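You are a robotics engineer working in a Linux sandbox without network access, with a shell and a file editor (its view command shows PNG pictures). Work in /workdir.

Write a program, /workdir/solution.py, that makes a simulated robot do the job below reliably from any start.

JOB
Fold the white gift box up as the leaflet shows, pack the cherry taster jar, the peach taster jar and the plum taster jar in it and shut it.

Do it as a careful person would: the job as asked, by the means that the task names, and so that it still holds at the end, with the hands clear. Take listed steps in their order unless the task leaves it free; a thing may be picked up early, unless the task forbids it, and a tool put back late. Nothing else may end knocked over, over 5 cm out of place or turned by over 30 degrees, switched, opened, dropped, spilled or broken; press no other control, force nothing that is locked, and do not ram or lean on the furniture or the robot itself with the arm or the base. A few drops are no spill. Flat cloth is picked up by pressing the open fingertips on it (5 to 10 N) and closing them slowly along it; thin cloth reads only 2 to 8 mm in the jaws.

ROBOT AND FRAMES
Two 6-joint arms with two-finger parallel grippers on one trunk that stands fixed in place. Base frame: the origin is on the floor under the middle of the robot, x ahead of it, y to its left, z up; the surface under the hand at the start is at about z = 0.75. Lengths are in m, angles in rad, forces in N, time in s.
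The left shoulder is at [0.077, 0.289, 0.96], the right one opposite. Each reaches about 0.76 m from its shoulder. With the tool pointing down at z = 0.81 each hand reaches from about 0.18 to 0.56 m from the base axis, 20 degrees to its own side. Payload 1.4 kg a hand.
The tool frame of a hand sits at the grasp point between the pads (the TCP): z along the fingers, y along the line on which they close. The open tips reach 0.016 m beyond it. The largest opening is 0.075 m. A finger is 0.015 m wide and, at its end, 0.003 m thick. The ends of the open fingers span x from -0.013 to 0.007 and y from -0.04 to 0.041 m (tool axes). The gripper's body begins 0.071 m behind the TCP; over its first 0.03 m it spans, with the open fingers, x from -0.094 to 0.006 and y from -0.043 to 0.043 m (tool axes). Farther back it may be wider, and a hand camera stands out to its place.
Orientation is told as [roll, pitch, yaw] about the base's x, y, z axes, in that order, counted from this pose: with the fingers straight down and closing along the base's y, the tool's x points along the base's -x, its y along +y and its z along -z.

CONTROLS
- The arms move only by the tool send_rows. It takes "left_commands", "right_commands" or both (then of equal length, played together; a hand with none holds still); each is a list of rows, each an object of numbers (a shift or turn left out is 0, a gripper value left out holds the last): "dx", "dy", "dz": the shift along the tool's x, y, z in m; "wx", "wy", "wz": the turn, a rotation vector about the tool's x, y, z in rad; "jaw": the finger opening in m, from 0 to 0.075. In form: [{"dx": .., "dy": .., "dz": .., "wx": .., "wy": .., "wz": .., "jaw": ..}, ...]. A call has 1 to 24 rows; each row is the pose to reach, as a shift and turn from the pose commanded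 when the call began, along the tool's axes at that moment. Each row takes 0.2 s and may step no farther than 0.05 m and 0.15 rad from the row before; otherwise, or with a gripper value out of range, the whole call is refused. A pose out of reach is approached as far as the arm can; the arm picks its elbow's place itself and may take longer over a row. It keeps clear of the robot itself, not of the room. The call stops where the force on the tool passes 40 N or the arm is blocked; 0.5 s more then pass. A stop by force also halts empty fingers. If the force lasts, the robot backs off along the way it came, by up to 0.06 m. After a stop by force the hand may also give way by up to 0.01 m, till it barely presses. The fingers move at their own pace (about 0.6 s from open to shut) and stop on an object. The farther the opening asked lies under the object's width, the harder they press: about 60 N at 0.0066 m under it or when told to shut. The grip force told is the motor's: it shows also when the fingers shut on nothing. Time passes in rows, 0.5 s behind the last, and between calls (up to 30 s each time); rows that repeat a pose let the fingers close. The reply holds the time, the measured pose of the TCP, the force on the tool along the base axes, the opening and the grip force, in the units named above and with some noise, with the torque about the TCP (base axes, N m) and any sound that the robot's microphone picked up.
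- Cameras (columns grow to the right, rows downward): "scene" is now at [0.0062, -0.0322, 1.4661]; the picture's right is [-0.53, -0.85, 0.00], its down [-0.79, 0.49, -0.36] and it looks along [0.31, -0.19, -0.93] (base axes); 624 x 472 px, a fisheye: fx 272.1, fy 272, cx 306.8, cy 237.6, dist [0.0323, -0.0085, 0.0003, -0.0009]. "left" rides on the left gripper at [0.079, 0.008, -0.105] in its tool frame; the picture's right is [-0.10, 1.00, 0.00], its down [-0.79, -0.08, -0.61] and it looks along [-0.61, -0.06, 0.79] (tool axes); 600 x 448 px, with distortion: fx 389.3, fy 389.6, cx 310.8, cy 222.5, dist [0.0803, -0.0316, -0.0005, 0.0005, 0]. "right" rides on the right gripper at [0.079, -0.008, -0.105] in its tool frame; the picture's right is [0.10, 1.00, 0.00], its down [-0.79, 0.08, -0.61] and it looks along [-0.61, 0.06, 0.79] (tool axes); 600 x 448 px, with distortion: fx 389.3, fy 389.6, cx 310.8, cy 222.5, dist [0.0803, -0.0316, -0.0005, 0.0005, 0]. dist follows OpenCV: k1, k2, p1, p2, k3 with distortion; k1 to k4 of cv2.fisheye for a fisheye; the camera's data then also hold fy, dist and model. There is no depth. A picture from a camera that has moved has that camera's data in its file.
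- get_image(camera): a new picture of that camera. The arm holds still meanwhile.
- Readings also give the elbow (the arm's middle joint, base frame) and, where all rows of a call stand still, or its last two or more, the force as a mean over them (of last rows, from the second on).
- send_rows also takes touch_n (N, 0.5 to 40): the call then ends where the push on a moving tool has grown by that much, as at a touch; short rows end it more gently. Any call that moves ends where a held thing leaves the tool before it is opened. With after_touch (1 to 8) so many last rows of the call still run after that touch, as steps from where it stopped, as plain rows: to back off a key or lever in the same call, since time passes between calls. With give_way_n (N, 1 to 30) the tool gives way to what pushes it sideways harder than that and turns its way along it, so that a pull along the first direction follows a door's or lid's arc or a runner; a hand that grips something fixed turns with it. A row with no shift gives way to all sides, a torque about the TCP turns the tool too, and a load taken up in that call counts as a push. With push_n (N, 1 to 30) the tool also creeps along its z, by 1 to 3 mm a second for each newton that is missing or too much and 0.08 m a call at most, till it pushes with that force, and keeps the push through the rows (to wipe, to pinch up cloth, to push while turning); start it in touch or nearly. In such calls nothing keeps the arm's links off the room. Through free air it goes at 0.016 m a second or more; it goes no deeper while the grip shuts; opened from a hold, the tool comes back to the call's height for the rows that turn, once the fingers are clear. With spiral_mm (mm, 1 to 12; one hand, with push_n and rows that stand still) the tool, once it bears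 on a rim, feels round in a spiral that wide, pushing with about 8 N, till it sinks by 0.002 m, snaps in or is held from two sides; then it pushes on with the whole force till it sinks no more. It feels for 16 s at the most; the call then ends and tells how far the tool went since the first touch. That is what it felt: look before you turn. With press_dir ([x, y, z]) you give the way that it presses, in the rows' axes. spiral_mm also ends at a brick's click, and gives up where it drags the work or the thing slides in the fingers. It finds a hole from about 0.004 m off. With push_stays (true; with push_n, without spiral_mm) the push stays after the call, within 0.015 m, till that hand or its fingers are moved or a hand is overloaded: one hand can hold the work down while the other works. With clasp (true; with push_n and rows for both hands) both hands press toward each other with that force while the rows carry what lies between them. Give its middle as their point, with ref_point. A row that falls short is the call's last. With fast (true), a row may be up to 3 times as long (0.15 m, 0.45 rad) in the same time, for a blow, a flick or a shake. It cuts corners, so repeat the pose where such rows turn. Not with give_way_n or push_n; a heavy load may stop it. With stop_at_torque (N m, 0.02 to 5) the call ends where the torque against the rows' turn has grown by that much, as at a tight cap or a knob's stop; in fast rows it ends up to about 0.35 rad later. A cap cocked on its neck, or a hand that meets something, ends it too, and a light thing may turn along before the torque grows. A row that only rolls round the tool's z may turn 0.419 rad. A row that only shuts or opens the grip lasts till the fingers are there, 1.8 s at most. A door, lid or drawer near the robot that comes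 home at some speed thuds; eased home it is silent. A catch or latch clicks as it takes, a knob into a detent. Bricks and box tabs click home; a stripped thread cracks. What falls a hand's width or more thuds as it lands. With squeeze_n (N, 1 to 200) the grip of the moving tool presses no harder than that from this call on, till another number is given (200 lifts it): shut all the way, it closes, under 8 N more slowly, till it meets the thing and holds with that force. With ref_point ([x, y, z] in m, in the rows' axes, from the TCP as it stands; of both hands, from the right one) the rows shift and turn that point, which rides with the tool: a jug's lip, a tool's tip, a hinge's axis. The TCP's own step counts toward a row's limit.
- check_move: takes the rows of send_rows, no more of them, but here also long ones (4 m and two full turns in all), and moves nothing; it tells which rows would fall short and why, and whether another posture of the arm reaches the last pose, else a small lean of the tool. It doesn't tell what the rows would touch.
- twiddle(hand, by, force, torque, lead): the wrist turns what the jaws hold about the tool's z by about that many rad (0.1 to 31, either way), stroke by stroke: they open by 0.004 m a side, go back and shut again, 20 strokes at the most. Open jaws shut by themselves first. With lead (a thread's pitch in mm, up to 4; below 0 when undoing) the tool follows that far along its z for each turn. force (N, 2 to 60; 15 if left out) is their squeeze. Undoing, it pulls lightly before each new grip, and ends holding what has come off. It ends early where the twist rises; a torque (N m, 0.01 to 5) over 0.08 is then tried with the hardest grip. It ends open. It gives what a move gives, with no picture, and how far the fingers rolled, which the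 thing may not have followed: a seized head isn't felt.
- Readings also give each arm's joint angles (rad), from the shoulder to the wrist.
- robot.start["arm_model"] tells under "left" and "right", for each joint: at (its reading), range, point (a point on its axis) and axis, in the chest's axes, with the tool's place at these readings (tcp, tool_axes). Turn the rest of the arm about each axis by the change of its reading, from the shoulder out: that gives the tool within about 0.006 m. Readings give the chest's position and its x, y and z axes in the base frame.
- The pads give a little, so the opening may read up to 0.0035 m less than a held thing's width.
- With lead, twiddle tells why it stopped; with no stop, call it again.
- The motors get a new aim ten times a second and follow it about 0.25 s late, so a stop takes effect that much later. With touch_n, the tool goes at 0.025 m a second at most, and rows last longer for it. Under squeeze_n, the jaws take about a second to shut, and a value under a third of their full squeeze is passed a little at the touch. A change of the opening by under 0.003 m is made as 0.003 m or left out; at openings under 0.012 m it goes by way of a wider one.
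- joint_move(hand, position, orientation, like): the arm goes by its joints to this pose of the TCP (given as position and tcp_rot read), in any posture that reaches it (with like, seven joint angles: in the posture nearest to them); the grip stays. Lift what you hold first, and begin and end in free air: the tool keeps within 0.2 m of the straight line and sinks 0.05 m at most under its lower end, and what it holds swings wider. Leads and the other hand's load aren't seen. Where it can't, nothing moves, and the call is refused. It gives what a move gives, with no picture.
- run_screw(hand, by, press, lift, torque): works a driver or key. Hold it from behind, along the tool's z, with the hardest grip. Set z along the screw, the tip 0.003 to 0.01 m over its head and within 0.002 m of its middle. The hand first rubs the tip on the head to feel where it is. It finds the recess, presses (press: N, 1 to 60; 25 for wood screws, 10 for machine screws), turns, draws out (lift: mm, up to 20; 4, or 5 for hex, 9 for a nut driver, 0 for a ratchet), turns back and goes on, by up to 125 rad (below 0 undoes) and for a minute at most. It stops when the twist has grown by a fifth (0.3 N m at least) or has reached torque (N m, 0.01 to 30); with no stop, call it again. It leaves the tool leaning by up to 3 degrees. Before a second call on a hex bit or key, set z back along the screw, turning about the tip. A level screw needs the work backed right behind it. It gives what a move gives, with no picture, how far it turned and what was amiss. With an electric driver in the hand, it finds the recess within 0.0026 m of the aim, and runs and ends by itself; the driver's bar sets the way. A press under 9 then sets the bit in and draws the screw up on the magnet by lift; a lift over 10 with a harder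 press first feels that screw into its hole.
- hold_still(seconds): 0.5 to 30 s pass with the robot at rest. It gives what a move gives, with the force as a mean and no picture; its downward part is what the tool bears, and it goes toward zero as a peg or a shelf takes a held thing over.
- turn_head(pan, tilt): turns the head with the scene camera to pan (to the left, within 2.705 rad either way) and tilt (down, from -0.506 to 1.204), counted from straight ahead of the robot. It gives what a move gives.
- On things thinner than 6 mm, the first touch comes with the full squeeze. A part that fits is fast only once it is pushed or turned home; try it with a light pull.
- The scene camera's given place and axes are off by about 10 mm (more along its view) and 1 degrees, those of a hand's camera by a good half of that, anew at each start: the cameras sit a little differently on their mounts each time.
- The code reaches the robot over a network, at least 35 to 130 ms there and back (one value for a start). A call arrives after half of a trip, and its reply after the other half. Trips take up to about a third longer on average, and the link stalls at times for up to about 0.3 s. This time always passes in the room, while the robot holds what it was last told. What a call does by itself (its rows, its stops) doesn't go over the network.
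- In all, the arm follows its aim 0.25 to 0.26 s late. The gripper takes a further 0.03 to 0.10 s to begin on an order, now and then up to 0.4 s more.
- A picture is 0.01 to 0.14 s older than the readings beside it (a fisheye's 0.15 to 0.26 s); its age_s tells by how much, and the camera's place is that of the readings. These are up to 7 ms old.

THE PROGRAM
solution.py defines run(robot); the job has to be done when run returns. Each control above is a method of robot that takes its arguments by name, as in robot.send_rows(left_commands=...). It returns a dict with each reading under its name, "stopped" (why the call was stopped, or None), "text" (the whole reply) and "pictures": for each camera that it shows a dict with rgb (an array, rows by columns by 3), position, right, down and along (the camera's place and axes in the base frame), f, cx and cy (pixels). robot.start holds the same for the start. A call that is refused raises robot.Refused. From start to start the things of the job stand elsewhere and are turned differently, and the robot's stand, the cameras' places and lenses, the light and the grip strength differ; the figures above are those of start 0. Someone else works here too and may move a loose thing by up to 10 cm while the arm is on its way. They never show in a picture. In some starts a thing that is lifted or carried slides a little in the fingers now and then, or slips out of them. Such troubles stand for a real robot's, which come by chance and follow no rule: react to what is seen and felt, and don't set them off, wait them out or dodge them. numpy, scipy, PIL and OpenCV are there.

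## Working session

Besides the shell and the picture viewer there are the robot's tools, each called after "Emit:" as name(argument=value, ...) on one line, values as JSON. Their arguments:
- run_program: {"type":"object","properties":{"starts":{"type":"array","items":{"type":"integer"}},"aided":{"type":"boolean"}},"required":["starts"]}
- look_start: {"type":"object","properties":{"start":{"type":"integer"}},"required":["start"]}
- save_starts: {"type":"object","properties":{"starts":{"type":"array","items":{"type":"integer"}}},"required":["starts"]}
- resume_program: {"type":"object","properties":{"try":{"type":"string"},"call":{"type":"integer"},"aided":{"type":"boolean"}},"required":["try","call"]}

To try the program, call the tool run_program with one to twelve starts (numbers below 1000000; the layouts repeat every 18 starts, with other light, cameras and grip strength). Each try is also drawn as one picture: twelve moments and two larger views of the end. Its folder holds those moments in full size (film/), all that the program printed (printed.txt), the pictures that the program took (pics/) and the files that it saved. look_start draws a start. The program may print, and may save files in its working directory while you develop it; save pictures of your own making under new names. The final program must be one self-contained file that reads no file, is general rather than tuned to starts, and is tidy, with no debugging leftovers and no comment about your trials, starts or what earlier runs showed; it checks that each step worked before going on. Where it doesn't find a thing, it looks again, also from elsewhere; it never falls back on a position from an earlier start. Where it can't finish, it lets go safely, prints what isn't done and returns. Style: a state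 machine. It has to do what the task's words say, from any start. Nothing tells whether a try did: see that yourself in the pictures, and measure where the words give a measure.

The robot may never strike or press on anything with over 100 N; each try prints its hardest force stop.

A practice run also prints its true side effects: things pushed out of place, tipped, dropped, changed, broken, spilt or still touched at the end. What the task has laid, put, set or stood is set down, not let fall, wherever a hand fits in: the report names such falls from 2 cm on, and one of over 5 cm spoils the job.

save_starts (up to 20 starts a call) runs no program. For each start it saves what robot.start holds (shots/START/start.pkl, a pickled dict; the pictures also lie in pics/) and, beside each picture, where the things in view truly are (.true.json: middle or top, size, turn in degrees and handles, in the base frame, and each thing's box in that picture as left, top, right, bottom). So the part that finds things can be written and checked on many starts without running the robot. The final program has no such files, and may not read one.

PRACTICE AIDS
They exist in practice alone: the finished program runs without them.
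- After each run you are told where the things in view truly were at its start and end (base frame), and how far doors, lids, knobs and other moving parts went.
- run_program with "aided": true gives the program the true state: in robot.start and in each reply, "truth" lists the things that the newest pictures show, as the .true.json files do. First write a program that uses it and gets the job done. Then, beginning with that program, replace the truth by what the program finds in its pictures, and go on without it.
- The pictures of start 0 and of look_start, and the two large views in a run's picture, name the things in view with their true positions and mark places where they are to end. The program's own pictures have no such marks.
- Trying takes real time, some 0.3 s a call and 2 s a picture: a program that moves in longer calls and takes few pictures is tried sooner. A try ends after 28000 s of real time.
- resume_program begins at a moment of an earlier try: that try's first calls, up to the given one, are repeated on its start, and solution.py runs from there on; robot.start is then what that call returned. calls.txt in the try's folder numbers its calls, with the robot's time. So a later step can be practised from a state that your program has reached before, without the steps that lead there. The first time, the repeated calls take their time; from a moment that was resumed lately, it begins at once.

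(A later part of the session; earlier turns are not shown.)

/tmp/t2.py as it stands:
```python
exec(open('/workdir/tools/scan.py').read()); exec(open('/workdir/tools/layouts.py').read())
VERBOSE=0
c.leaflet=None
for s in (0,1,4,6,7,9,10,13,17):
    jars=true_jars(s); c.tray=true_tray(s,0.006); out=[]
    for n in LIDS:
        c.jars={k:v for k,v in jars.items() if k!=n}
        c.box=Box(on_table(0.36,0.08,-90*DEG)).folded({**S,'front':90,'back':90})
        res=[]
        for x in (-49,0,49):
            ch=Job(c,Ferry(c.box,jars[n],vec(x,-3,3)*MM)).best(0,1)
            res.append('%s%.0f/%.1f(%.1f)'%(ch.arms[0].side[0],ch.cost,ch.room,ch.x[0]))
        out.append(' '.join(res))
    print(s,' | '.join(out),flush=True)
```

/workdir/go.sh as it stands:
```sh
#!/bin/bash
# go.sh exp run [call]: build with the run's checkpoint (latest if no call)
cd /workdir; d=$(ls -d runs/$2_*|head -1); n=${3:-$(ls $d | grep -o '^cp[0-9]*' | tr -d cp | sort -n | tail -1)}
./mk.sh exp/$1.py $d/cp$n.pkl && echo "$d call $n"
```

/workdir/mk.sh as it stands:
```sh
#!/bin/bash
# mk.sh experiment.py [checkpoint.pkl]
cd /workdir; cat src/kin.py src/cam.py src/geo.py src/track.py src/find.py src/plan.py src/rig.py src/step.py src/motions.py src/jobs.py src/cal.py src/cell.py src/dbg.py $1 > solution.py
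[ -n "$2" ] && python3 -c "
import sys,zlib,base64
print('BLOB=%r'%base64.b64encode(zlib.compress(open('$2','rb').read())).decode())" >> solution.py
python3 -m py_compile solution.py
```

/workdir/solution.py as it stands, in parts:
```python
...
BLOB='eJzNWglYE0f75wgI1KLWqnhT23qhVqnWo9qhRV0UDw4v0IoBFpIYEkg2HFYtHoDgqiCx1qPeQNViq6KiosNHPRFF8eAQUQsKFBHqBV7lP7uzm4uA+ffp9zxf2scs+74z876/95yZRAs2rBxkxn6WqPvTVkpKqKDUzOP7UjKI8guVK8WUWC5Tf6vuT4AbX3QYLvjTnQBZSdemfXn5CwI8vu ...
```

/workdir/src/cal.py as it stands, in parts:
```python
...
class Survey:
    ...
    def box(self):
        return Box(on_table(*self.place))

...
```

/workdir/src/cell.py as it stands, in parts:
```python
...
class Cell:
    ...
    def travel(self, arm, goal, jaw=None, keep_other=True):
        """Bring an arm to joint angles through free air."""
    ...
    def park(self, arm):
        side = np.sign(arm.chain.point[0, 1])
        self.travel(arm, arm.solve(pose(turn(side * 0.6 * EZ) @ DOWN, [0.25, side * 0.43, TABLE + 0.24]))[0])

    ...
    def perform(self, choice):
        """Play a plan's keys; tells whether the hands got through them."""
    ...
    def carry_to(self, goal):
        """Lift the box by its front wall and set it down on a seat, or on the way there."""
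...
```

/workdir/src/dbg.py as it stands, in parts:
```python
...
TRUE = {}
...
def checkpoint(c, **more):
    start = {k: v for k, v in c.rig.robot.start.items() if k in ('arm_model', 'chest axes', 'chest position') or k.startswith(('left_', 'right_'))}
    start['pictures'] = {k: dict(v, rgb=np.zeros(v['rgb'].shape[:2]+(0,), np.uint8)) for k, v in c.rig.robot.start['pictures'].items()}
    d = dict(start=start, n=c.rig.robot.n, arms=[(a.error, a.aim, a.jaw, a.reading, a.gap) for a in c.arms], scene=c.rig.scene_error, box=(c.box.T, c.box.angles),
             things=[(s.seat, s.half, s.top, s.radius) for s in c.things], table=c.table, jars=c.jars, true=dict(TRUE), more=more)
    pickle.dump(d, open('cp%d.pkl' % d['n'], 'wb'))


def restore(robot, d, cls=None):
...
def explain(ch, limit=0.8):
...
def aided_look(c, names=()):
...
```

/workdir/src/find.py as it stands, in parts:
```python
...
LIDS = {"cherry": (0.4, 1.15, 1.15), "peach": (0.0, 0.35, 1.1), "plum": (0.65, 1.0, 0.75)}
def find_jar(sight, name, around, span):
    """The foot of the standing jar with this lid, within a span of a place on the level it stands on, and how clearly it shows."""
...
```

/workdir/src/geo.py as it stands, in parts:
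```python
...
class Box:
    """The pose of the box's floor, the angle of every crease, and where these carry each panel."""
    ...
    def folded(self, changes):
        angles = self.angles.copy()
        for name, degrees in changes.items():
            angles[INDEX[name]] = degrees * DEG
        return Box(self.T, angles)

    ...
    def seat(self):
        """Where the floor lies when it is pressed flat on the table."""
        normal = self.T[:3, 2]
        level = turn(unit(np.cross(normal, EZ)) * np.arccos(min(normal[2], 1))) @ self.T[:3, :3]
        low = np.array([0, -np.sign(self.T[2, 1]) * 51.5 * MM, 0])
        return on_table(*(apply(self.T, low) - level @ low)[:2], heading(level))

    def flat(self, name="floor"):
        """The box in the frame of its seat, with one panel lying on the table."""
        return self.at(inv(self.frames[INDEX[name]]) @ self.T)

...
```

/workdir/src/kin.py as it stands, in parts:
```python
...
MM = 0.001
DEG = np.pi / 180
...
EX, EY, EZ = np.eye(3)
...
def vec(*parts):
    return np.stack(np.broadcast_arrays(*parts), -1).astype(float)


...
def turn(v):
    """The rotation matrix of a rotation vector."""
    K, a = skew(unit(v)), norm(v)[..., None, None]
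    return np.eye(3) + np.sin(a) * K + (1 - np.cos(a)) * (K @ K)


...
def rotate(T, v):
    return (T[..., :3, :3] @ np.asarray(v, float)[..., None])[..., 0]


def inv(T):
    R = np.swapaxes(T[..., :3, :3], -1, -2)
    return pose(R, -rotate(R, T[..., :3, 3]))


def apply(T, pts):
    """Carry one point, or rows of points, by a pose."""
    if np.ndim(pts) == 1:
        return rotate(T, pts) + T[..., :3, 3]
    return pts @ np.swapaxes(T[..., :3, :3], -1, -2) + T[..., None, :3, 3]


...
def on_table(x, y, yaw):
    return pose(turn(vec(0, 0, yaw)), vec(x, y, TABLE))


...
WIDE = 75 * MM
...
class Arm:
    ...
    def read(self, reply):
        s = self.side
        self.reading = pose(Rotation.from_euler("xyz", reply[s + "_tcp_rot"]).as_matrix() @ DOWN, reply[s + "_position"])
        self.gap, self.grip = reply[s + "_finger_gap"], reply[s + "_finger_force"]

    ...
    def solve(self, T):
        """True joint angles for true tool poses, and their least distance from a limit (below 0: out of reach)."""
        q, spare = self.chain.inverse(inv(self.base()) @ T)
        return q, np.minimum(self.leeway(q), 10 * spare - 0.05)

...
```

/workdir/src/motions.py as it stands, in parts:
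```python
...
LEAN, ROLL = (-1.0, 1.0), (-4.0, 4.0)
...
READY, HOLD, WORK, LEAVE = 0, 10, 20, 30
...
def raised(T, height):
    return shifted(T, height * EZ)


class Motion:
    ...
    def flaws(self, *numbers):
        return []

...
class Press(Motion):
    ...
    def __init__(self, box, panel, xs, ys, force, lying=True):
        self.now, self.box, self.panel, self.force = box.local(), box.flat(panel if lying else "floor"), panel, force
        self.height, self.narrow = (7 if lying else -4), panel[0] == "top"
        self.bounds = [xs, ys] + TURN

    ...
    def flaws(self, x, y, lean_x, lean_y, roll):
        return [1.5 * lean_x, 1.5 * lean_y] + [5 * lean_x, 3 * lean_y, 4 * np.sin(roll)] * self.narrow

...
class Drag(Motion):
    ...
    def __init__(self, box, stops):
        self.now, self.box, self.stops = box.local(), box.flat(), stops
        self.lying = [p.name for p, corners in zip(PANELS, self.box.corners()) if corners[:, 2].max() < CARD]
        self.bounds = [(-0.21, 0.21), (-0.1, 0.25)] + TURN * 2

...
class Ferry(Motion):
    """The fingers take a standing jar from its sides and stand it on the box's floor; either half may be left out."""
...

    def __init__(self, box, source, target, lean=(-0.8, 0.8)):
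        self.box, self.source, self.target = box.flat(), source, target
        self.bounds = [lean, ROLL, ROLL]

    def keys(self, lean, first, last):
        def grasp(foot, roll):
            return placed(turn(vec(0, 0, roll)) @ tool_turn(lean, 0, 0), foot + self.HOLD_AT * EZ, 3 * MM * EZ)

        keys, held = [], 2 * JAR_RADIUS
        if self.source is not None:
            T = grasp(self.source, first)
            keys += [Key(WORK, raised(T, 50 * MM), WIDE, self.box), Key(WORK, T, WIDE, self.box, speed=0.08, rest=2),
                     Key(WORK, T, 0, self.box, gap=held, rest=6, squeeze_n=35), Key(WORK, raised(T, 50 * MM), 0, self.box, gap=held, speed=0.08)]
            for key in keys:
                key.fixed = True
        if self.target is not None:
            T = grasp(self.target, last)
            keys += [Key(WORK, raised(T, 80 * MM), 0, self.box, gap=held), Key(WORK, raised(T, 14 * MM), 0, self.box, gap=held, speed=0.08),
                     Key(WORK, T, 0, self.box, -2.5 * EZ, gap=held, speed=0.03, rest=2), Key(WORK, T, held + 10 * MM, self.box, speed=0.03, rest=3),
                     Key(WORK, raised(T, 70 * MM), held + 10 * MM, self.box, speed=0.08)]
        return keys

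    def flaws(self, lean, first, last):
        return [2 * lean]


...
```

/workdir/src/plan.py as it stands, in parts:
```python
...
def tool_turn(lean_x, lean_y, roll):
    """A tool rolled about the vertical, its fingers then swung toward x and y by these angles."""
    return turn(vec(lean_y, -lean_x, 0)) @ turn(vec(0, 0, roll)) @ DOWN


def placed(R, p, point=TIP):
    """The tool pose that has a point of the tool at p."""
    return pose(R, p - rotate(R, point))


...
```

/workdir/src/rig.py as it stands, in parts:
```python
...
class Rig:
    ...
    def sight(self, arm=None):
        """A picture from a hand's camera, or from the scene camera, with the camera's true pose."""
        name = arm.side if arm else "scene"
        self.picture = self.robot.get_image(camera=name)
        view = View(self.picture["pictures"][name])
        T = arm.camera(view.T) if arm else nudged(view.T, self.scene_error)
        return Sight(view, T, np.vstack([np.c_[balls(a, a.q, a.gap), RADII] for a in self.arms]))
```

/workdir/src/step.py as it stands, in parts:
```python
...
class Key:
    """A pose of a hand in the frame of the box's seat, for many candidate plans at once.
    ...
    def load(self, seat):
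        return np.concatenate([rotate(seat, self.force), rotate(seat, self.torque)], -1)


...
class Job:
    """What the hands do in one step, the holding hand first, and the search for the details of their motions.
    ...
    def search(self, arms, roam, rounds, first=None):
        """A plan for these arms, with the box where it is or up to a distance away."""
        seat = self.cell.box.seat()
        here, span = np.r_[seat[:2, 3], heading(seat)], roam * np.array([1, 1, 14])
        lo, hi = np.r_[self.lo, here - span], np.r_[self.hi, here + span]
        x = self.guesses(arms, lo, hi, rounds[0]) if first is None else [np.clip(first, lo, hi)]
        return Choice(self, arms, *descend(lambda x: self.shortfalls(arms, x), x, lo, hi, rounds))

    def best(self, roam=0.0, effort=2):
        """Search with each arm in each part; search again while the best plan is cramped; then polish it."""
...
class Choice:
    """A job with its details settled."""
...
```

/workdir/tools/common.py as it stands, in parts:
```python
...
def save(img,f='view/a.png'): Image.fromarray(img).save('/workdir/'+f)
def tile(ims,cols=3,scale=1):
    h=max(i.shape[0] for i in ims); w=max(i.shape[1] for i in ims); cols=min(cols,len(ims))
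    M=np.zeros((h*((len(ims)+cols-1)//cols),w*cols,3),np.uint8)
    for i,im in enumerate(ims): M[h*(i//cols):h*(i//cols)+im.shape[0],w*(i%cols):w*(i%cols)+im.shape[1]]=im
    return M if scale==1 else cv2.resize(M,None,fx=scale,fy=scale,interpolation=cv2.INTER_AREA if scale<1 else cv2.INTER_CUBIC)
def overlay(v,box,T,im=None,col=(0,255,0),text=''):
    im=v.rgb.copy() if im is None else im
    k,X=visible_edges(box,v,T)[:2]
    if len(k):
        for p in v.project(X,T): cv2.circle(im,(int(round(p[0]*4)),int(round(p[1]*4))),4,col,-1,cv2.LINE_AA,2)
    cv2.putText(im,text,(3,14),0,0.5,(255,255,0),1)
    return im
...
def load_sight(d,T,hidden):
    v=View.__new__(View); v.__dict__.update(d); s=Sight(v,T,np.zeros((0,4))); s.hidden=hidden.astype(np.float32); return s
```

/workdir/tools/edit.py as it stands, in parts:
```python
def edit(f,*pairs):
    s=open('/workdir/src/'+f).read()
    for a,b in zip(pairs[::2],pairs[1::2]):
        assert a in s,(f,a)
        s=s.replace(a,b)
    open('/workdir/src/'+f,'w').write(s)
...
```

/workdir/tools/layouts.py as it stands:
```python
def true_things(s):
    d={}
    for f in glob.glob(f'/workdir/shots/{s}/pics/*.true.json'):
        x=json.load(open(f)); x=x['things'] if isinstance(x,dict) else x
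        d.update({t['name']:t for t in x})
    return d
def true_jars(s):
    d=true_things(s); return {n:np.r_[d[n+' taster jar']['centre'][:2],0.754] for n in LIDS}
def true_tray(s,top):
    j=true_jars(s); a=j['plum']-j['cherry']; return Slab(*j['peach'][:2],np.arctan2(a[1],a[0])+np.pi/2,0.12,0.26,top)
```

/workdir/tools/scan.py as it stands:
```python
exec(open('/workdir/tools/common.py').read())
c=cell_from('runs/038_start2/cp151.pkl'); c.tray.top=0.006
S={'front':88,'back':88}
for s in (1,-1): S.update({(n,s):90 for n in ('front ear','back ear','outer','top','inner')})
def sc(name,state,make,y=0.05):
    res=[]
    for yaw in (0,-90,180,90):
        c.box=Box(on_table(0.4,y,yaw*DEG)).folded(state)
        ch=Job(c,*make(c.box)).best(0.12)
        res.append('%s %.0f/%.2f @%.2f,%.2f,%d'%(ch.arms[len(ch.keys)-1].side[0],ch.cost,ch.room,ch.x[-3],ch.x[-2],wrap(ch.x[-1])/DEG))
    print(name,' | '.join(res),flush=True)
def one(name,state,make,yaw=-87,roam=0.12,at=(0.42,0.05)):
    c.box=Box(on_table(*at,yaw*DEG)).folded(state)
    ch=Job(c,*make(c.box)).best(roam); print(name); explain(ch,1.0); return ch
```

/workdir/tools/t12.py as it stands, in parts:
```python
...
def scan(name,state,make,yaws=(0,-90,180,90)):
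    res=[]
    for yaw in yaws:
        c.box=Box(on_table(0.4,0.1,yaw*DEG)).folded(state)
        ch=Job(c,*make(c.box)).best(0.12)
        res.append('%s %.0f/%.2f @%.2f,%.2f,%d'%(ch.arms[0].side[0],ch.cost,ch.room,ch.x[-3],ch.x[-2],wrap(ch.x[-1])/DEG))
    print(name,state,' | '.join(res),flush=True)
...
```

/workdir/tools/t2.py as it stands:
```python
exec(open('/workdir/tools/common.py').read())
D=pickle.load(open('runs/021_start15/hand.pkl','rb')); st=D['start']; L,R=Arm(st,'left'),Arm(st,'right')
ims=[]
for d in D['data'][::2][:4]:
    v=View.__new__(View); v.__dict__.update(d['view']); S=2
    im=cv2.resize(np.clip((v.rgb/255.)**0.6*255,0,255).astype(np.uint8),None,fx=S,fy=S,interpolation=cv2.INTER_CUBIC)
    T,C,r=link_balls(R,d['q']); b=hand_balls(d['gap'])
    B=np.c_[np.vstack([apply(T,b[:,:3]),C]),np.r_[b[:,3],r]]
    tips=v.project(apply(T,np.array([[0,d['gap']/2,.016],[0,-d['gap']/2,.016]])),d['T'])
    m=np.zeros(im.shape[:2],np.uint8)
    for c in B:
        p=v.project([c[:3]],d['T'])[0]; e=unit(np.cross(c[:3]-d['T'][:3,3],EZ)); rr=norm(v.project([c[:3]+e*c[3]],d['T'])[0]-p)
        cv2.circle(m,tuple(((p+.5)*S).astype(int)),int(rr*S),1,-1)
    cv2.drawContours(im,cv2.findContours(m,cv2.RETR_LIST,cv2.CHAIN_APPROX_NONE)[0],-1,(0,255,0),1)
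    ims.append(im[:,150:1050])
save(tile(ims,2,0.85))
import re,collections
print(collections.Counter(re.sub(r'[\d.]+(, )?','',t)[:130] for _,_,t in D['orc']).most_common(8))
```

```bash
cd /workdir; cat tools/edit.py; python3 - <<'E'
exec(open('tools/edit.py').read())
edit('motions.py','''    def __init__(self, box, source, target, lean=(-0.8, 0.8)):
        self.box, self.source, self.target = box.flat(), source, target
        self.bounds = [lean, ROLL, ROLL]

    def keys(self, lean, first, last):''','''    def __init__(self, box, source, target, lean=(0, 0.6)):
        self.box, self.source, self.target = box.flat().folded({"lid": min(box["lid"], -5)}), source, target
        self.bounds = [lean, ROLL, (-0.15, 0.15), (-1, 1)]

    def keys(self, lean, first, last, flip):''','T = grasp(self.target, last)','T = grasp(self.target, last + np.pi * (flip < 0))',
'''    def flaws(self, lean, first, last):
        return [2 * lean]''','''    def flaws(self, lean, first, last, flip):
        return [2 * lean, 8 * last]''')
E
sed -i 's/for x in (-49,0,49)/for x in (-47,0,47)/; s/vec(x,-3,3)/vec(x,-4,3)/' /tmp/t2.py; OMP_NUM_THREADS=1 python3 /tmp/t2.py
```

```text
def edit(f,*pairs):
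    s=open('/workdir/src/'+f).read()
    for a,b in zip(pairs[::2],pairs[1::2]):
        assert a in s,(f,a)
        s=s.replace(a,b)
    open('/workdir/src/'+f,'w').write(s)
def cut(f,a,b,new):
    s=open('/workdir/src/'+f).read()
    i=s.index(a); j=len(s) if b is None else s.index(b,i)
    open('/workdir/src/'+f,'w').write(s[:i]+new+s[j:])
0 r30/0.3(0.3) r61/-0.2(0.6) r106/-0.5(0.6) | r30/0.3(0.3) r61/-0.2(0.6) r106/-0.5(0.6) | r30/0.3(0.3) r61/-0.2(0.6) r106/-0.5(0.6)
1 r30/0.3(0.3) r61/-0.2(0.6) r106/-0.5(0.6) | r30/0.3(0.3) r61/-0.2(0.6) r106/-0.5(0.6) | r30/0.3(0.3) r61/-0.2(0.6) l72/0.0(0.2)
4 r30/0.3(0.3) r61/-0.2(0.6) r106/-0.5(0.6) | r30/0.3(0.3) r61/-0.2(0.6) r106/-0.5(0.6) | r30/0.3(0.3) r61/-0.2(0.6) r106/-0.5(0.6)
6 r30/0.3(0.3) r61/-0.2(0.6) r106/-0.5(0.6) | r30/0.3(0.3) r61/-0.2(0.6) r106/-0.5(0.6) | r30/0.3(0.3) r61/-0.2(0.6) r106/-0.5(0.6)
7 r58/-0.1(0.4) r61/-0.2(0.6) r106/-0.5(0.6) | r30/0.3(0.3) r61/-0.2(0.6) r106/-0.5(0.6) | r30/0.3(0.3) r61/-0.2(0.6) r106/-0.5(0.6)
9 r30/0.3(0.3) r62/-0.2(0.6) r107/-0.5(0.6) | r30/0.3(0.3) r61/-0.2(0.6) r106/-0.5(0.6) | r69/-0.2(0.5) r61/-0.2(0.6) r106/-0.5(0.6)
10 r30/0.3(0.3) r61/-0.2(0.6) r106/-0.5(0.6) | r30/0.3(0.3) r61/-0.2(0.6) r106/-0.5(0.6) | r30/0.3(0.3) r61/-0.2(0.6) r106/-0.5(0.6)
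13 r30/0.3(0.3) r61/-0.2(0.6) r106/-0.5(0.6) | r30/0.3(0.3) r61/-0.2(0.6) r106/-0.5(0.6) | r30/0.3(0.3) r61/-0.2(0.6) r106/-0.5(0.6)
17 r30/0.3(0.3) r61/-0.2(0.6) l72/0.0(0.2) | r30/0.3(0.3) r61/-0.2(0.6) r108/-0.6(0.6) | r30/0.3(0.3) r61/-0.2(0.6) r108/-0.6(0.6)
```

```bash
cd /workdir; cat > /tmp/t3.py <<'E'
exec(open('/workdir/tools/scan.py').read()); exec(open('/workdir/tools/layouts.py').read())
VERBOSE=1
c.leaflet=None
s=2
jars=true_jars(s); c.tray=true_tray(s,0.006)
n='cherry'
c.jars={k:v for k,v in jars.items() if k!=n}
for at in ((0.36,0.08,-90),(0.41,-0.02,-84),(0.40,0.05,-110),(0.40,0.05,-60)):
  c.box=Box(on_table(at[0],at[1],at[2]*DEG)).folded({**S,'front':90,'back':90})
  for x in (-47,0,47):
    ch=Job(c,Ferry(c.box,None,vec(x,-4,3)*MM)).best(0,1); print(at,x); explain(ch,1.0)
print(c.arms[1].chain.lo,c.arms[1].chain.hi)
E
OMP_NUM_THREADS=1 python3 /tmp/t3.py
```

```text
(0.36, 0.08, -90) -47
  r cost 29.5 room 0.35 flaws 0.3 seat 0.0; 0.0 lee 0.6; 0.1 box(h0) 0.6 b60; 0.2 box(h0) 0.3 b60; 0.3 box(h0) 0.3 b60
  x 0.26 -2.87 -0.00 -0.44 0.36 0.08 -1.57
(0.36, 0.08, -90) 0
  r cost 61.3 room -0.16 flaws 2.9 seat 0.0; 0.1 box(h0) 0.4 b59; 0.2 box(h0) -0.2 b59; 0.3 box(h0) -0.2 b59
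  x 0.60 -2.27 -0.15 -1.00 0.36 0.08 -1.57
(0.36, 0.08, -90) 47
  l cost 71.7 room 0.03 flaws 0.2 seat 0.0; 0.1 box(h0) 0.4 b60; 0.2 box(h0) 0.1 b10; 0.3 box(h0) 0.0 b10
  x 0.18 -2.40 -0.02 0.91 0.36 0.08 -1.57
(0.41, -0.02, -84) -47
  l cost 115.2 room -0.60 flaws 2.8 seat 0.0; 0.1 box(h0) 0.1 b59; 0.2 box(h0) -0.6 b59; 0.3 box(h0) -0.6 b59
  x 0.59 3.44 0.15 0.55 0.41 -0.02 -1.47
(0.41, -0.02, -84) 0
  l cost 40.6 room 0.16 flaws 0.9 seat 0.0; 0.1 box(h0) 0.4 b59; 0.2 box(h0) 0.2 b59; 0.3 box(h0) 0.2 b59
  x 0.00 -2.90 -0.12 0.97 0.41 -0.02 -1.47
(0.41, -0.02, -84) 47
  l cost 25.1 room 0.36 flaws 0.2 seat 0.0; 0.1 box(h0) 0.6 b60; 0.2 box(h0) 0.4 b60; 0.3 box(h0) 0.4 b60
  x 0.24 3.66 -0.01 0.14 0.41 -0.02 -1.47
(0.4, 0.05, -110) -47
  r cost 6.3 room 0.74 flaws 0.5 seat 0.0; 0.2 box(h0) 0.9 b60; 0.3 box(h0) 0.7 b43
  x 0.33 -1.10 0.01 -0.56 0.40 0.05 -1.92
(0.4, 0.05, -110) 0
  r cost 13.2 room 0.48 flaws 1.6 seat 0.0; 0.2 box(h0) 0.6 b59; 0.3 box(h0) 0.5 b16
  x 0.55 3.54 -0.08 -0.71 0.40 0.05 -1.92
(0.4, 0.05, -110) 47
  r cost 19.9 room 0.44 flaws 1.8 seat 0.0; 0.2 box(h0) 0.4 b59; 0.3 box(h0) 0.4 b16
  x 0.54 0.56 -0.10 -0.90 0.40 0.05 -1.92
(0.4, 0.05, -60) -47
  l cost 13.7 room 0.52 flaws 1.5 seat 0.0; 0.2 box(h0) 0.6 b59; 0.3 box(h0) 0.5 b38
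  x 0.52 -2.57 0.08 0.95 0.40 0.05 -1.05
(0.4, 0.05, -60) 0
  l cost 4.9 room 0.80 flaws 0.2 seat 0.0; 0.3 box(h0) 0.8 b21
  x 0.05 0.93 -0.06 0.08 0.40 0.05 -1.05
(0.4, 0.05, -60) 47
  l cost 5.2 room 0.74 flaws 0.5 seat 0.0; 0.3 box(h0) 0.7 b21
  x 0.34 1.93 -0.02 0.95 0.40 0.05 -1.05
[-2.583 -1.536  0.035 -1.536  0.035 -2.059] [3.019 2.059 3.054 1.536 3.107 2.059]
```

```bash
cd /workdir; python3 - <<'E'
exec(open('tools/edit.py').read())
edit('motions.py','self.bounds = [lean, ROLL, (-0.15, 0.15), (-1, 1)]','self.bounds = [lean, ROLL, (-0.15, 0.15), (0, 0.14), (-1, 1)]',
'''    def keys(self, lean, first, last, flip):
        def grasp(foot, roll):
            return placed(turn(vec(0, 0, roll)) @ tool_turn(lean, 0, 0), foot + self.HOLD_AT * EZ, 3 * MM * EZ)
''','''    def keys(self, lean, first, last, tip, flip):
        def grasp(foot, roll, tip=0):
            R = turn(vec(tip, 0, 0)) @ turn(vec(0, 0, roll))
            return placed(R @ tool_turn(lean, 0, 0), foot + rotate(R, self.HOLD_AT * EZ), 3 * MM * EZ)
''','np.pi * (flip < 0))\n            keys += [Key(WORK, raised(T, 80','np.pi * (flip < 0), tip)\n            keys += [Key(WORK, raised(T, 80',
'''    def flaws(self, lean, first, last, flip):
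        return [2 * lean, 8 * last]''','''    def flaws(self, lean, first, last, tip, flip):
        return [2 * lean, 8 * last, 10 * tip]''')
E
OMP_NUM_THREADS=1 python3 /tmp/t3.py
```

```text
(0.36, 0.08, -90) -47
  r cost 9.6 room 0.55 flaws 0.4 seat 0.0; 0.2 box(h0) 0.8 b59; 0.3 box(h0) 0.5 b16
  x 0.26 2.04 0.01 0.04 -0.51 0.36 0.08 -1.57
(0.36, 0.08, -90) 0
  r cost 29.4 room 0.24 flaws 0.6 seat 0.0; 0.0 lee 0.7; 0.1 box(h0) 0.6 b59; 0.2 box(h0) 0.4 b59; 0.3 box(h0) 0.2 b16
  x 0.02 1.70 -0.05 0.07 -0.99 0.36 0.08 -1.57
(0.36, 0.08, -90) 47
  l cost 27.8 room 0.26 flaws 0.6 seat 0.0; 0.1 box(h0) 0.9 b59; 0.2 box(h0) 0.4 b59; 0.3 box(h0) 0.3 b38
  x 0.23 0.78 -0.02 0.06 0.61 0.36 0.08 -1.57
(0.41, -0.02, -84) -47
  l cost 54.4 room -0.27 flaws 2.7 seat 0.0; 0.1 box(h0) 0.7 b59; 0.2 box(h0) 0.1 b59; 0.3 box(h0) -0.3 b38
  x 0.43 -2.55 0.15 0.07 0.93 0.41 -0.02 -1.47
(0.41, -0.02, -84) 0
  l cost 24.2 room 0.37 flaws 0.3 seat 0.0; 0.1 box(h0) 0.6 b59; 0.2 box(h0) 0.4 b59; 0.3 box(h0) 0.4 b59
  x 0.00 -2.23 0.03 0.05 0.74 0.41 -0.02 -1.47
(0.41, -0.02, -84) 47
  l cost 9.6 room 0.56 flaws 0.4 seat 0.0; 0.2 box(h0) 0.8 b59; 0.3 box(h0) 0.6 b38
  x 0.26 2.51 -0.01 0.03 0.55 0.41 -0.02 -1.47
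(0.4, 0.05, -110) -47
  r cost 3.8 room 0.69 flaws 0.5 seat 0.0; 0.3 box(h0) 0.7 b16
  x 0.33 1.12 0.02 0.02 -0.80 0.40 0.05 -1.92
(0.4, 0.05, -110) 0
  r cost 5.5 room 0.68 flaws 0.2 seat 0.0; 0.2 box(h0) 0.8 b59; 0.3 box(h0) 0.7 b16
  x 0.12 -0.99 0.02 0.03 -0.69 0.40 0.05 -1.92
(0.4, 0.05, -110) 47
  r cost 11.8 room 0.35 flaws 0.6 seat 0.0; 0.1 box(h0) 1.0 b59; 0.2 box(h0) 0.6 b59; 0.3 box(h0) 0.4 b16
  x 0.30 -3.39 0.01 0.05 -0.40 0.40 0.05 -1.92
(0.4, 0.05, -60) -47
  l cost 7.1 room 0.57 flaws 0.4 seat 0.0; 0.1 box(h0) 0.9 b59; 0.2 box(h0) 0.7 b59; 0.3 box(h0) 0.6 b38
  x 0.19 -1.37 -0.04 0.04 0.57 0.40 0.05 -1.05
(0.4, 0.05, -60) 0
  l cost 3.9 room 0.77 flaws 0.1 seat 0.0; 0.3 box(h0) 0.8 b38
  x 0.10 4.00 -0.02 0.02 0.11 0.40 0.05 -1.05
(0.4, 0.05, -60) 47
  l cost 3.3 room 0.72 flaws 0.5 seat 0.0; 0.3 box(h0) 0.7 b38
  x 0.34 -0.00 -0.02 0.02 0.33 0.40 0.05 -1.05
[-2.583 -1.536  0.035 -1.536  0.035 -2.059] [3.019 2.059 3.054 1.536 3.107 2.059]
```

```bash
cd /workdir; cat > exp/e44.py <<'E'
def run(robot):
    global VERBOSE
    c=restore(robot,BLOB); rig=c.rig
    c.tray.top=0.006
    VERBOSE=1
    for a in c.arms: c.park(a)
    s=rig.sight()
    for n in LIDS:
        score,c.jars[n]=find_jar(s,n,c.tray.seat[:3,3]+4*MM*EZ,0.16); print(n,score,c.jars[n])
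    for n,x in zip(LIDS,(-47,0,47)):
        slot=vec(x,-4,3)*MM
        for _ in range(3):
            foot=c.jars.pop(n)
            ch=Job(c,Ferry(c.box,foot,slot)).best(); explain(ch)
            if ch.room>0.5: break
            far=Job(c,Ferry(c.box,foot,vec(47,-4,3)*MM)).search(c.arms[::-1],0.3,[1]*15,np.r_[0.3,1.0,0,0.02,-0.5,0.40,0.05,-2.1]); explain(far)
            c.jars[n]=foot
            c.carry_to(on_table(0.40,0.05,-2.15)); aided_look(c); checkpoint(c,**c.more)
        arm=ch.arms[0]
        c.park(ch.arms[1]); c.travel(arm,arm.solve(c.box.seat()@ch.keys[0][0].T)[0],WIDE)
        score,foot2=find_jar(rig.sight(arm),n,foot,0.05); print('near',score,foot2,TRUE.get(n+' taster jar'))
        ch=Job(c,Ferry(c.box,foot2,slot)).search(ch.arms,0,[1]*4,ch.x); explain(ch)
        VERBOSE=2
        c.perform(Choice(Job(c,Ferry(c.box,foot2,None)),ch.arms,ch.x,0))
        arm.laden=True
        c.perform(Choice(Job(c,Ferry(c.box,None,slot)),ch.arms,ch.x,0))
        arm.laden=False
        VERBOSE=1
        score,foot2=find_jar(rig.sight(arm),n,apply(c.box.T,slot),0.05); print('in box',score,apply(inv(c.box.T),foot2)*1000,TRUE.get(n+' taster jar'))
        aided_look(c); checkpoint(c,**c.more)
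E
./go.sh e44 058 455
```

```text
runs/058_start2 call 455
```

Emit:
resume_program(try="058_start2", call=455, aided=true)

```text
start 2: the program ran to its end; ended at 1272 s after 74 calls; force stops 0; side effects: none; picture: runs/071_start2/film.png
truly, at the start (base frame, m): white gift box middle [0.389, 0.171, 0.751], turned -64.0 degrees; cherry taster jar middle [0.385, -0.25, 0.773], turned -68.0 degrees; white gift box inside top [0.393, 0.173, 0.753], turned -64.0 degrees; peach taster jar middle [0.459, -0.22, 0.773], turned -68.0 degrees; plum taster jar middle [0.533, -0.189, 0.773], turned -68.0 degrees; white gift box front wall middle [0.315, 0.136, 0.751], turned to 0.0 degrees (shut 90.0, open 0.0); white gift box right front ear middle [0.365, 0.035, 0.751], turned to -0.0 degrees (shut 90.0, open 0.0); white gift box left front ear middle [0.267, 0.238, 0.751], turned to -0.0 degrees (shut 90.0, open 0.0); white gift box right outer wall middle [0.443, 0.06, 0.751], turned to -0.0 degrees (shut 90.0, open 0.0); white gift box left outer wall middle [0.335, 0.283, 0.751], turned to -0.0 degrees (shut 90.0, open 0.0); white gift box back wall middle [0.463, 0.207, 0.751], turned to -0.0 degrees (shut 90.0, open 0.0); white gift box right wall top middle [0.458, 0.029, 0.751], turned to -0.0 degrees (shut 90.0, open 0.0); white gift box left wall top middle [0.32, 0.313, 0.751], turned to -0.0 degrees (shut 90.0, open 0.0); white gift box right back ear middle [0.51, 0.105, 0.751], turned to 0.0 degrees (shut 90.0, open 0.0); white gift box right inner wall middle [0.472, 0.0, 0.751], turned to -0.0 degrees (shut 90.0, open 0.0); white gift box left back ear middle [0.412, 0.308, 0.751], turned to 0.0 degrees (shut 90.0, open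 0.0)
truly, at the end (base frame, m): white gift box middle [0.409, 0.051, 0.751], turned -123.0 degrees; cherry taster jar middle [0.426, 0.088, 0.772], turned 21.0 degrees; white gift box inside top [0.412, 0.049, 0.753], turned -123.0 degrees; peach taster jar middle [0.401, 0.048, 0.772], turned 1.0 degrees; plum taster jar middle [0.375, 0.01, 0.772], turned 21.0 degrees; white gift box right lid wing middle [0.395, -0.065, 0.863], turned to -0.3 degrees (shut 90.0, open 0.0); white gift box right wall top middle [0.36, -0.025, 0.813], turned to 85.2 degrees (shut 90.0, open 0.0); white gift box left front ear middle [0.434, 0.142, 0.781], turned to 89.4 degrees (shut 90.0, open 0.0); white gift box front wall middle [0.366, 0.079, 0.782], turned to 90.0 degrees (shut 90.0, open 0.0); white gift box left wall top middle [0.458, 0.126, 0.813], turned to 83.4 degrees (shut 90.0, open 0.0); white gift box tuck flap middle [0.453, 0.022, 0.939], turned to 0.9 degrees (shut 90.0, open 0.0); white gift box left inner wall middle [0.456, 0.123, 0.784], turned to 95.9 degrees (shut 90.0, open 0.0); white gift box left outer wall middle [0.46, 0.129, 0.782], turned to 89.6 degrees (shut 90.0, open 0.0); white gift box right outer wall middle [0.358, -0.028, 0.782], turned to 89.6 degrees (shut 90.0, open 0.0); white gift box right inner wall middle [0.362, -0.022, 0.783], turned to 94.1 degrees (shut 90.0, open 0.0); white gift box lid middle [0.452, 0.022, 0.862], turned to -1.1 degrees (shut 90.0, open 0.0)
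truly, parts that move: white gift box front wall turns from 90 (shut) to 0 (open) degrees: 0 at the start, -0.1 to 147.4 on the way, 90 at the end; white gift box right front ear turns from 90 (shut) to 0 (open) degrees: -0 at the start, -29.6 to 165.5 on the way, 89.4 at the end; white gift box left front ear turns from 90 (shut) to 0 (open) degrees: -0 at the start, -29.6 to 163 on the way, 89.4 at the end; white gift box right outer wall turns from 90 (shut) to 0 (open) degrees: -0 at the start, -0 to 90.4 on the way, 89.6 at the end; white gift box left outer wall turns from 90 (shut) to 0 (open) degrees: -0 at the start, -0 to 90.4 on the way, 89.6 at the end; white gift box back wall turns from 90 (shut) to 0 (open) degrees: -0 at the start, -0 to 144.6 on the way, 90.2 at the end; white gift box right wall top turns from 90 (shut) to 0 (open) degrees: -0 at the start, -0 to 99.3 on the way, 85.2 at the end; white gift box left wall top turns from 90 (shut) to 0 (open) degrees: -0 at the start, -0 to 99.3 on the way, 83.4 at the end
B=90 lT=83 lI=96 rO=90 rT=85 rI=94 (409 51 y-123 t0) 
1207 key 2 r 195,194,19 F 0,0,0 g40 | F=90 B=90 lT=83 lI=96 rO=90 rT=85 rI=94 (409 51 y-123 t0) 
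1209 key 3 r 197,191,63 F 0,0,2 g40 | F=90 B=90 lT=83 lI=96 rO=90 rT=85 rI=94 (409 51 y-123 t0) 
1216 key 1 r -2,-5,33 F 0,0,-1 g40 | F=90 B=90 lfe=90 lO=90 lT=83 lI=96 rO=90 rT=85 rI=94 (409 51 y-123 t0) 
1218 key 2 r 0,-5,20 F -1,0,-4 g40 | F=90 B=90 lfe=90 lO=90 lT=83 lI=96 rO=90 rT=85 rI=94 (409 51 y-123 t0) 
1220 key 3 r -1,-4,18 F 0,0,-1 g52 | F=90 B=90 lfe=90 lO=90 lT=83 lI=96 rO=90 rT=85 rI=94 (409 51 y-123 t0) 
1221 key 4 r -1,-3,82 F 0,0,1 g52 | F=90 B=90 lfe=90 lO=90 lT=83 lI=96 rO=90 rT=85 rI=94 (409 51 y-123 t0) 
in box 0.99371856 [ 6.933 -5.39   3.   ] {'name': 'peach taster jar', 'centre': [0.399, 0.045, 0.772], 'size': [0.042, 0.042, 0.038], 'yaw': 2.0, 'tilt': 0, 'foot_top_z': [0.753, 0.791]}
look 509: F=90 B=91 rfe=89 rbe=89 rO=90 rT=85 rI=94 lfe=89 lbe=89 lO=90 lT=83 lI=96 box(0.399 0.047 0.749 y-124 t0) share 0.77 off [-0.   0.2  0.  -2.  -0.6 -0.9]
  r cost 4.2 room 0.72 flaws 0.3 seat 0.0; 0.7 box(h0) 0.7 b16
  x 0.20 -0.44 0.04 0.02 -0.76 0.40 0.05 -2.16
near 1.0289974 [ 0.524 -0.192  0.754] {'name': 'plum taster jar', 'centre': [0.533, -0.189, 0.773], 'size': [0.042, 0.042, 0.038], 'yaw': -68.0, 'tilt': 0, 'foot_top_z': [0.754, 0.792]}
  r cost 4.2 room 0.72 flaws 0.3 seat 0.0; 0.7 box(h0) 0.7 b16
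  x 0.20 -0.44 0.04 0.02 -0.76 0.40 0.05 -2.16
1246 key 1 r 129,240,24 F 0,0,-2 g72 | F=90 B=90 rbe=90 rO=90 rT=85 rI=94 (409 51 y-123 t0) 
1249 key 2 r 131,239,20 F 0,0,-1 g41 | F=90 B=90 rbe=90 rO=90 rT=85 rI=94 (409 51 y-123 t0) 
1251 key 3 r 132,237,62 F 0,0,1 g41 | F=90 B=90 rbe=90 rO=90 rT=85 rI=94 (409 51 y-123 t0) 
1258 key 1 r 45,-4,33 F 0,0,-1 g41 | F=90 B=90 lO=90 lT=83 lI=96 rbe=90 rO=90 rT=85 rI=94 (409 51 y-123 t0) 
1260 key 2 r 48,-4,19 F -1,0,-4 g41 | F=90 B=90 lO=90 lT=83 lI=96 rbe=90 rO=90 rT=85 rI=94 (409 51 y-123 t0) 
1262 key 3 r 46,-4,19 F 0,0,-1 g52 | F=90 B=90 lO=90 lT=83 lI=96 rbe=90 rO=90 rT=85 rI=94 (409 51 y-123 t0) 
1263 key 4 r 45,-3,83 F 0,0,0 g52 | F=90 B=90 lT=83 lI=96 rbe=90 rO=90 rT=85 rI=94 (409 51 y-123 t0) 
in box 0.7480594 [47.272 -6.219  3.   ] {'name': 'plum taster jar', 'centre': [0.375, 0.01, 0.772], 'size': [0.042, 0.042, 0.038], 'yaw': 21.0, 'tilt': 0, 'foot_top_z': [0.753, 0.791]}
look 529: F=90 B=90 TK=2 rfe=89 rbe=89 rO=90 rT=85 rI=94 lfe=89 lbe=89 lO=90 lT=83 lI=96 box(0.401 0.046 0.749 y-124 t0) share 0.73 off [ 0.   0.4  0.1 -0.8 -1.4 -1.1]
```

```bash
cd /workdir; cut -c1-110 runs/071_start2/printed.txt | head -48; ls runs/071_start2/pics | tail -12
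```

```text
cherry 1.3683813 [ 0.373 -0.251  0.754]
peach 0.5600647 [ 0.448 -0.224  0.754]
plum 1.0481834 [ 0.521 -0.19   0.754]
  r cost 55.8 room 0.15 flaws 0.7 seat 0.0; 0.5 box(h0) 0.6 b59; 0.6 box(h0) 0.2 b59; 0.7 box(h0) 0.2 b16
  x 0.18 -0.36 0.01 0.08 -0.13 0.41 -0.02 -1.46
  r cost 2.9 room 0.80 flaws 0.3 seat 0.1; 0.7 box(h0) 0.8 b16
  x 0.21 -0.15 0.03 0.03 -0.50 0.41 -0.02 -2.33
  r cost 0.2 room 1.32 flaws 0.0 seat 0.0
  x -46 -92 1.81 -0.60 0.41 -0.02 -1.46
1144 key 1 r -50,-50,30 F 0,0,-2 g26 | F=89 B=90 lfe=89 lbe=90 lO=90 lT=83 lI=96 rfe=89 rI=94 (418 -20 y-83 t0
1147 key 2 r -49,-50,28 F 0,0,-1 g2 | F=90 B=90 lfe=89 lbe=90 lO=90 lT=83 lI=96 rfe=89 rI=94 (419 -20 y-84 t0)
1149 key 6 r -143,-8,28 F 0,0,-1 g2 | F=90 B=90 lfe=90 lbe=90 lO=90 lT=83 lI=96 rfe=89 rI=94 (409 51 y-123 t0)
1150 key 7 r -144,-8,28 F 0,0,-1 g26 | F=90 B=90 lfe=90 lbe=90 lO=90 lT=83 lI=96 rfe=89 rI=94 (409 51 y-123 t0
1152 key 8 r -132,-18,85 F 0,0,1 g26 | F=90 B=90 lfe=90 lbe=90 lO=90 lT=83 lI=96 rT=85 (409 51 y-123 t0) 
look 469: F=90 B=90 rfe=89 rbe=90 rO=90 rT=85 rI=94 lfe=89 lbe=90 lO=90 lT=83 lI=96 box(0.402 0.047 0.750 y-12
  r cost 3.2 room 0.74 flaws 0.6 seat 0.0; 0.7 box(h0) 0.7 b16
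  x 0.36 -0.56 0.02 0.01 -0.59 0.40 0.05 -2.16
near 1.4820226 [ 0.374 -0.252  0.754] {'name': 'cherry taster jar', 'centre': [0.385, -0.25, 0.773], 'size': [
  r cost 3.2 room 0.74 flaws 0.6 seat 0.0; 0.7 box(h0) 0.7 b16
  x 0.36 -0.53 0.02 0.01 -0.59 0.40 0.05 -2.16
1164 key 1 r 263,149,21 F 0,0,-2 g75 | F=90 B=90 rfe=89 rbe=90 rO=90 rT=85 rI=94 (409 51 y-123 t0) 
1167 key 2 r 263,148,19 F 0,0,0 g41 | F=90 B=90 rfe=89 rbe=90 rO=90 rT=85 rI=94 (409 51 y-123 t0) 
1169 key 3 r 266,146,66 F 0,0,2 g41 | F=90 B=90 rfe=89 rbe=90 rO=90 rT=85 rI=94 (409 51 y-123 t0) 
1176 key 1 r -49,-6,33 F 0,0,0 g41 | F=90 B=90 lfe=90 lbe=90 lO=90 lT=83 lI=96 rT=85 rI=94 (409 51 y-123 t0) 
1178 key 2 r -46,-6,19 F -1,0,-3 g41 | F=90 B=90 lfe=90 lbe=90 lO=90 lT=83 lI=96 rfe=89 rI=94 (409 51 y-123 t0
1180 key 3 r -51,-4,19 F 0,0,-1 g52 | F=90 B=90 lfe=90 lbe=90 lO=90 lT=83 lI=96 rfe=89 rI=94 (409 51 y-123 t0)
1182 key 4 r -50,-5,82 F 0,0,2 g52 | F=90 B=90 lfe=90 lbe=90 lO=90 lT=83 lI=96 rT=85 (409 51 y-123 t0) 
in box 1.3710207 [-41.73   -6.496   3.   ] {'name': 'cherry taster jar', 'centre': [0.426, 0.088, 0.772], 'siz
look 489: F=90 B=90 L=-1 rfe=89 rbe=89 rO=90 rT=85 rI=94 lfe=90 lbe=89 lO=90 lT=84 lI=97 box(0.401 0.046 0.750
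  r cost 3.0 room 0.78 flaws 0.2 seat 0.0; 0.7 box(h0) 0.8 b16
  x 0.19 -0.19 0.03 0.02 -0.09 0.40 0.05 -2.16
near 0.9480409 [ 0.45  -0.223  0.754] {'name': 'peach taster jar', 'centre': [0.459, -0.22, 0.773], 'size': [0
  r cost 3.0 room 0.78 flaws 0.2 seat 0.0; 0.7 box(h0) 0.8 b16
  x 0.19 -0.19 0.03 0.02 -0.09 0.40 0.05 -2.16
1204 key 1 r 194,194,21 F 0,0,-2 g75 | F=90 B=90 lT=83 lI=96 rO=90 rT=85 rI=94 (409 51 y-123 t0) 
1207 key 2 r 195,194,19 F 0,0,0 g40 | F=90 B=90 lT=83 lI=96 rO=90 rT=85 rI=94 (409 51 y-123 t0) 
1209 key 3 r 197,191,63 F 0,0,2 g40 | F=90 B=90 lT=83 lI=96 rO=90 rT=85 rI=94 (409 51 y-123 t0) 
1216 key 1 r -2,-5,33 F 0,0,-1 g40 | F=90 B=90 lfe=90 lO=90 lT=83 lI=96 rO=90 rT=85 rI=94 (409 51 y-123 t0) 
1218 key 2 r 0,-5,20 F -1,0,-4 g40 | F=90 B=90 lfe=90 lO=90 lT=83 lI=96 rO=90 rT=85 rI=94 (409 51 y-123 t0) 
1220 key 3 r -1,-4,18 F 0,0,-1 g52 | F=90 B=90 lfe=90 lO=90 lT=83 lI=96 rO=90 rT=85 rI=94 (409 51 y-123 t0) 
1221 key 4 r -1,-3,82 F 0,0,1 g52 | F=90 B=90 lfe=90 lO=90 lT=83 lI=96 rO=90 rT=85 rI=94 (409 51 y-123 t0) 
in box 0.99371856 [ 6.933 -5.39   3.   ] {'name': 'peach taster jar', 'centre': [0.399, 0.045, 0.772], 'size':
look 509: F=90 B=91 rfe=89 rbe=89 rO=90 rT=85 rI=94 lfe=89 lbe=89 lO=90 lT=83 lI=96 box(0.399 0.047 0.749 y-12
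  r cost 4.2 room 0.72 flaws 0.3 seat 0.0; 0.7 box(h0) 0.7 b16
  x 0.20 -0.44 0.04 0.02 -0.76 0.40 0.05 -2.16
near 1.0289974 [ 0.524 -0.192  0.754] {'name': 'plum taster jar', 'centre': [0.533, -0.189, 0.773], 'size': [0
  r cost 4.2 room 0.72 flaws 0.3 seat 0.0; 0.7 box(h0) 0.7 b16
  x 0.20 -0.44 0.04 0.02 -0.76 0.40 0.05 -2.16
560_scene.json
560_scene.png
563_right.json
563_right.png
575_right.json
575_right.png
578_left.json
578_left.png
579_right.json
579_right.png
580_scene.json
580_scene.png
```

View /workdir/runs/071_start2/film.png

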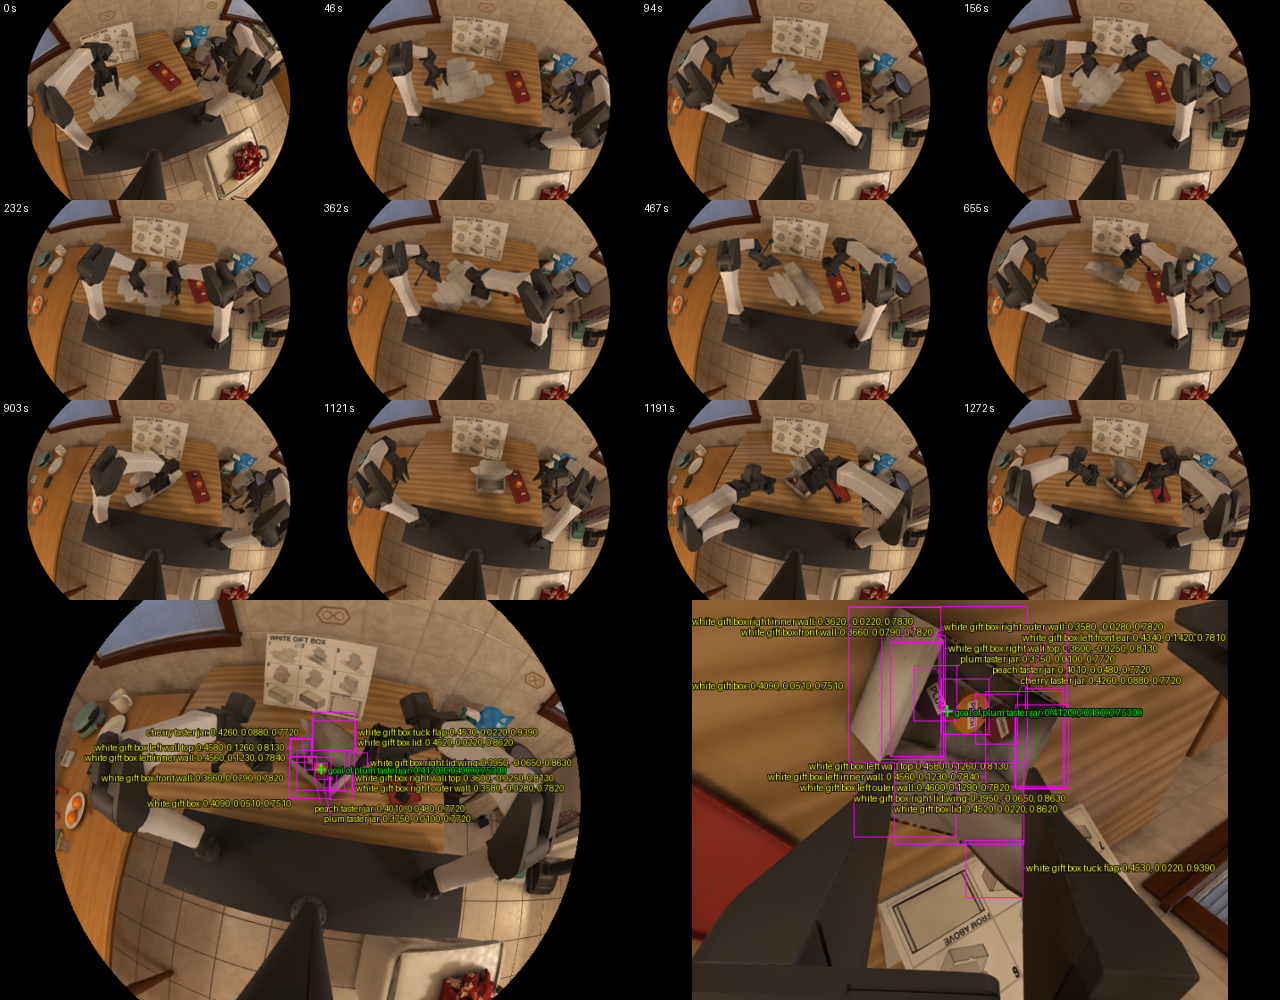

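```bash
cd /workdir; ls runs/*/look*.pkl | wc -l; cat > /tmp/v.py <<'E'
exec(open('/workdir/tools/common.py').read())
ims=[]
for f in ('038_start2/look126','047_start2/look235','047_start2/look382','070_start2/look584'):
    d=pickle.load(open(f'runs/{f}.pkl','rb')); b=Box(*d['fit'])
    for s in d['sights']:
        s=load_sight(*s); im=overlay(s.view,b,s.T); ims.append(im[:448,:600])
save(tile(ims,3,0.75))
E
python3 /tmp/v.py; for r in runs/*; do n=$(ls $r | grep -c '^look'); [ $n -gt 0 ] && echo -n "$r:$n "; done
```

```text
129
runs/028_start2:14 runs/029_start2:6 runs/032_start2:3 runs/036_start2:2 runs/037_start2:5 runs/038_start2:7 runs/039_start2:4 runs/040_start2:2 runs/041_start2:7 runs/042_start2:3 runs/043_start2:2 runs/044_start2:3 runs/045_start2:3 runs/046_start2:2 runs/047_start2:16 runs/048_start2:2 runs/053_start2:6 runs/054_start2:3 runs/055_start2:3 runs/056_start2:1 runs/058_start2:3 runs/059_start2:2 runs/060_start2:3 runs/061_start2:1 runs/062_start2:1 runs/063_start2:2 runs/064_start2:3 runs/065_start2:2 runs/066_start2:2 runs/067_start2:3 runs/068_start2:1 runs/069_start2:4 runs/070_start2:4 runs/071_start2:4 
```

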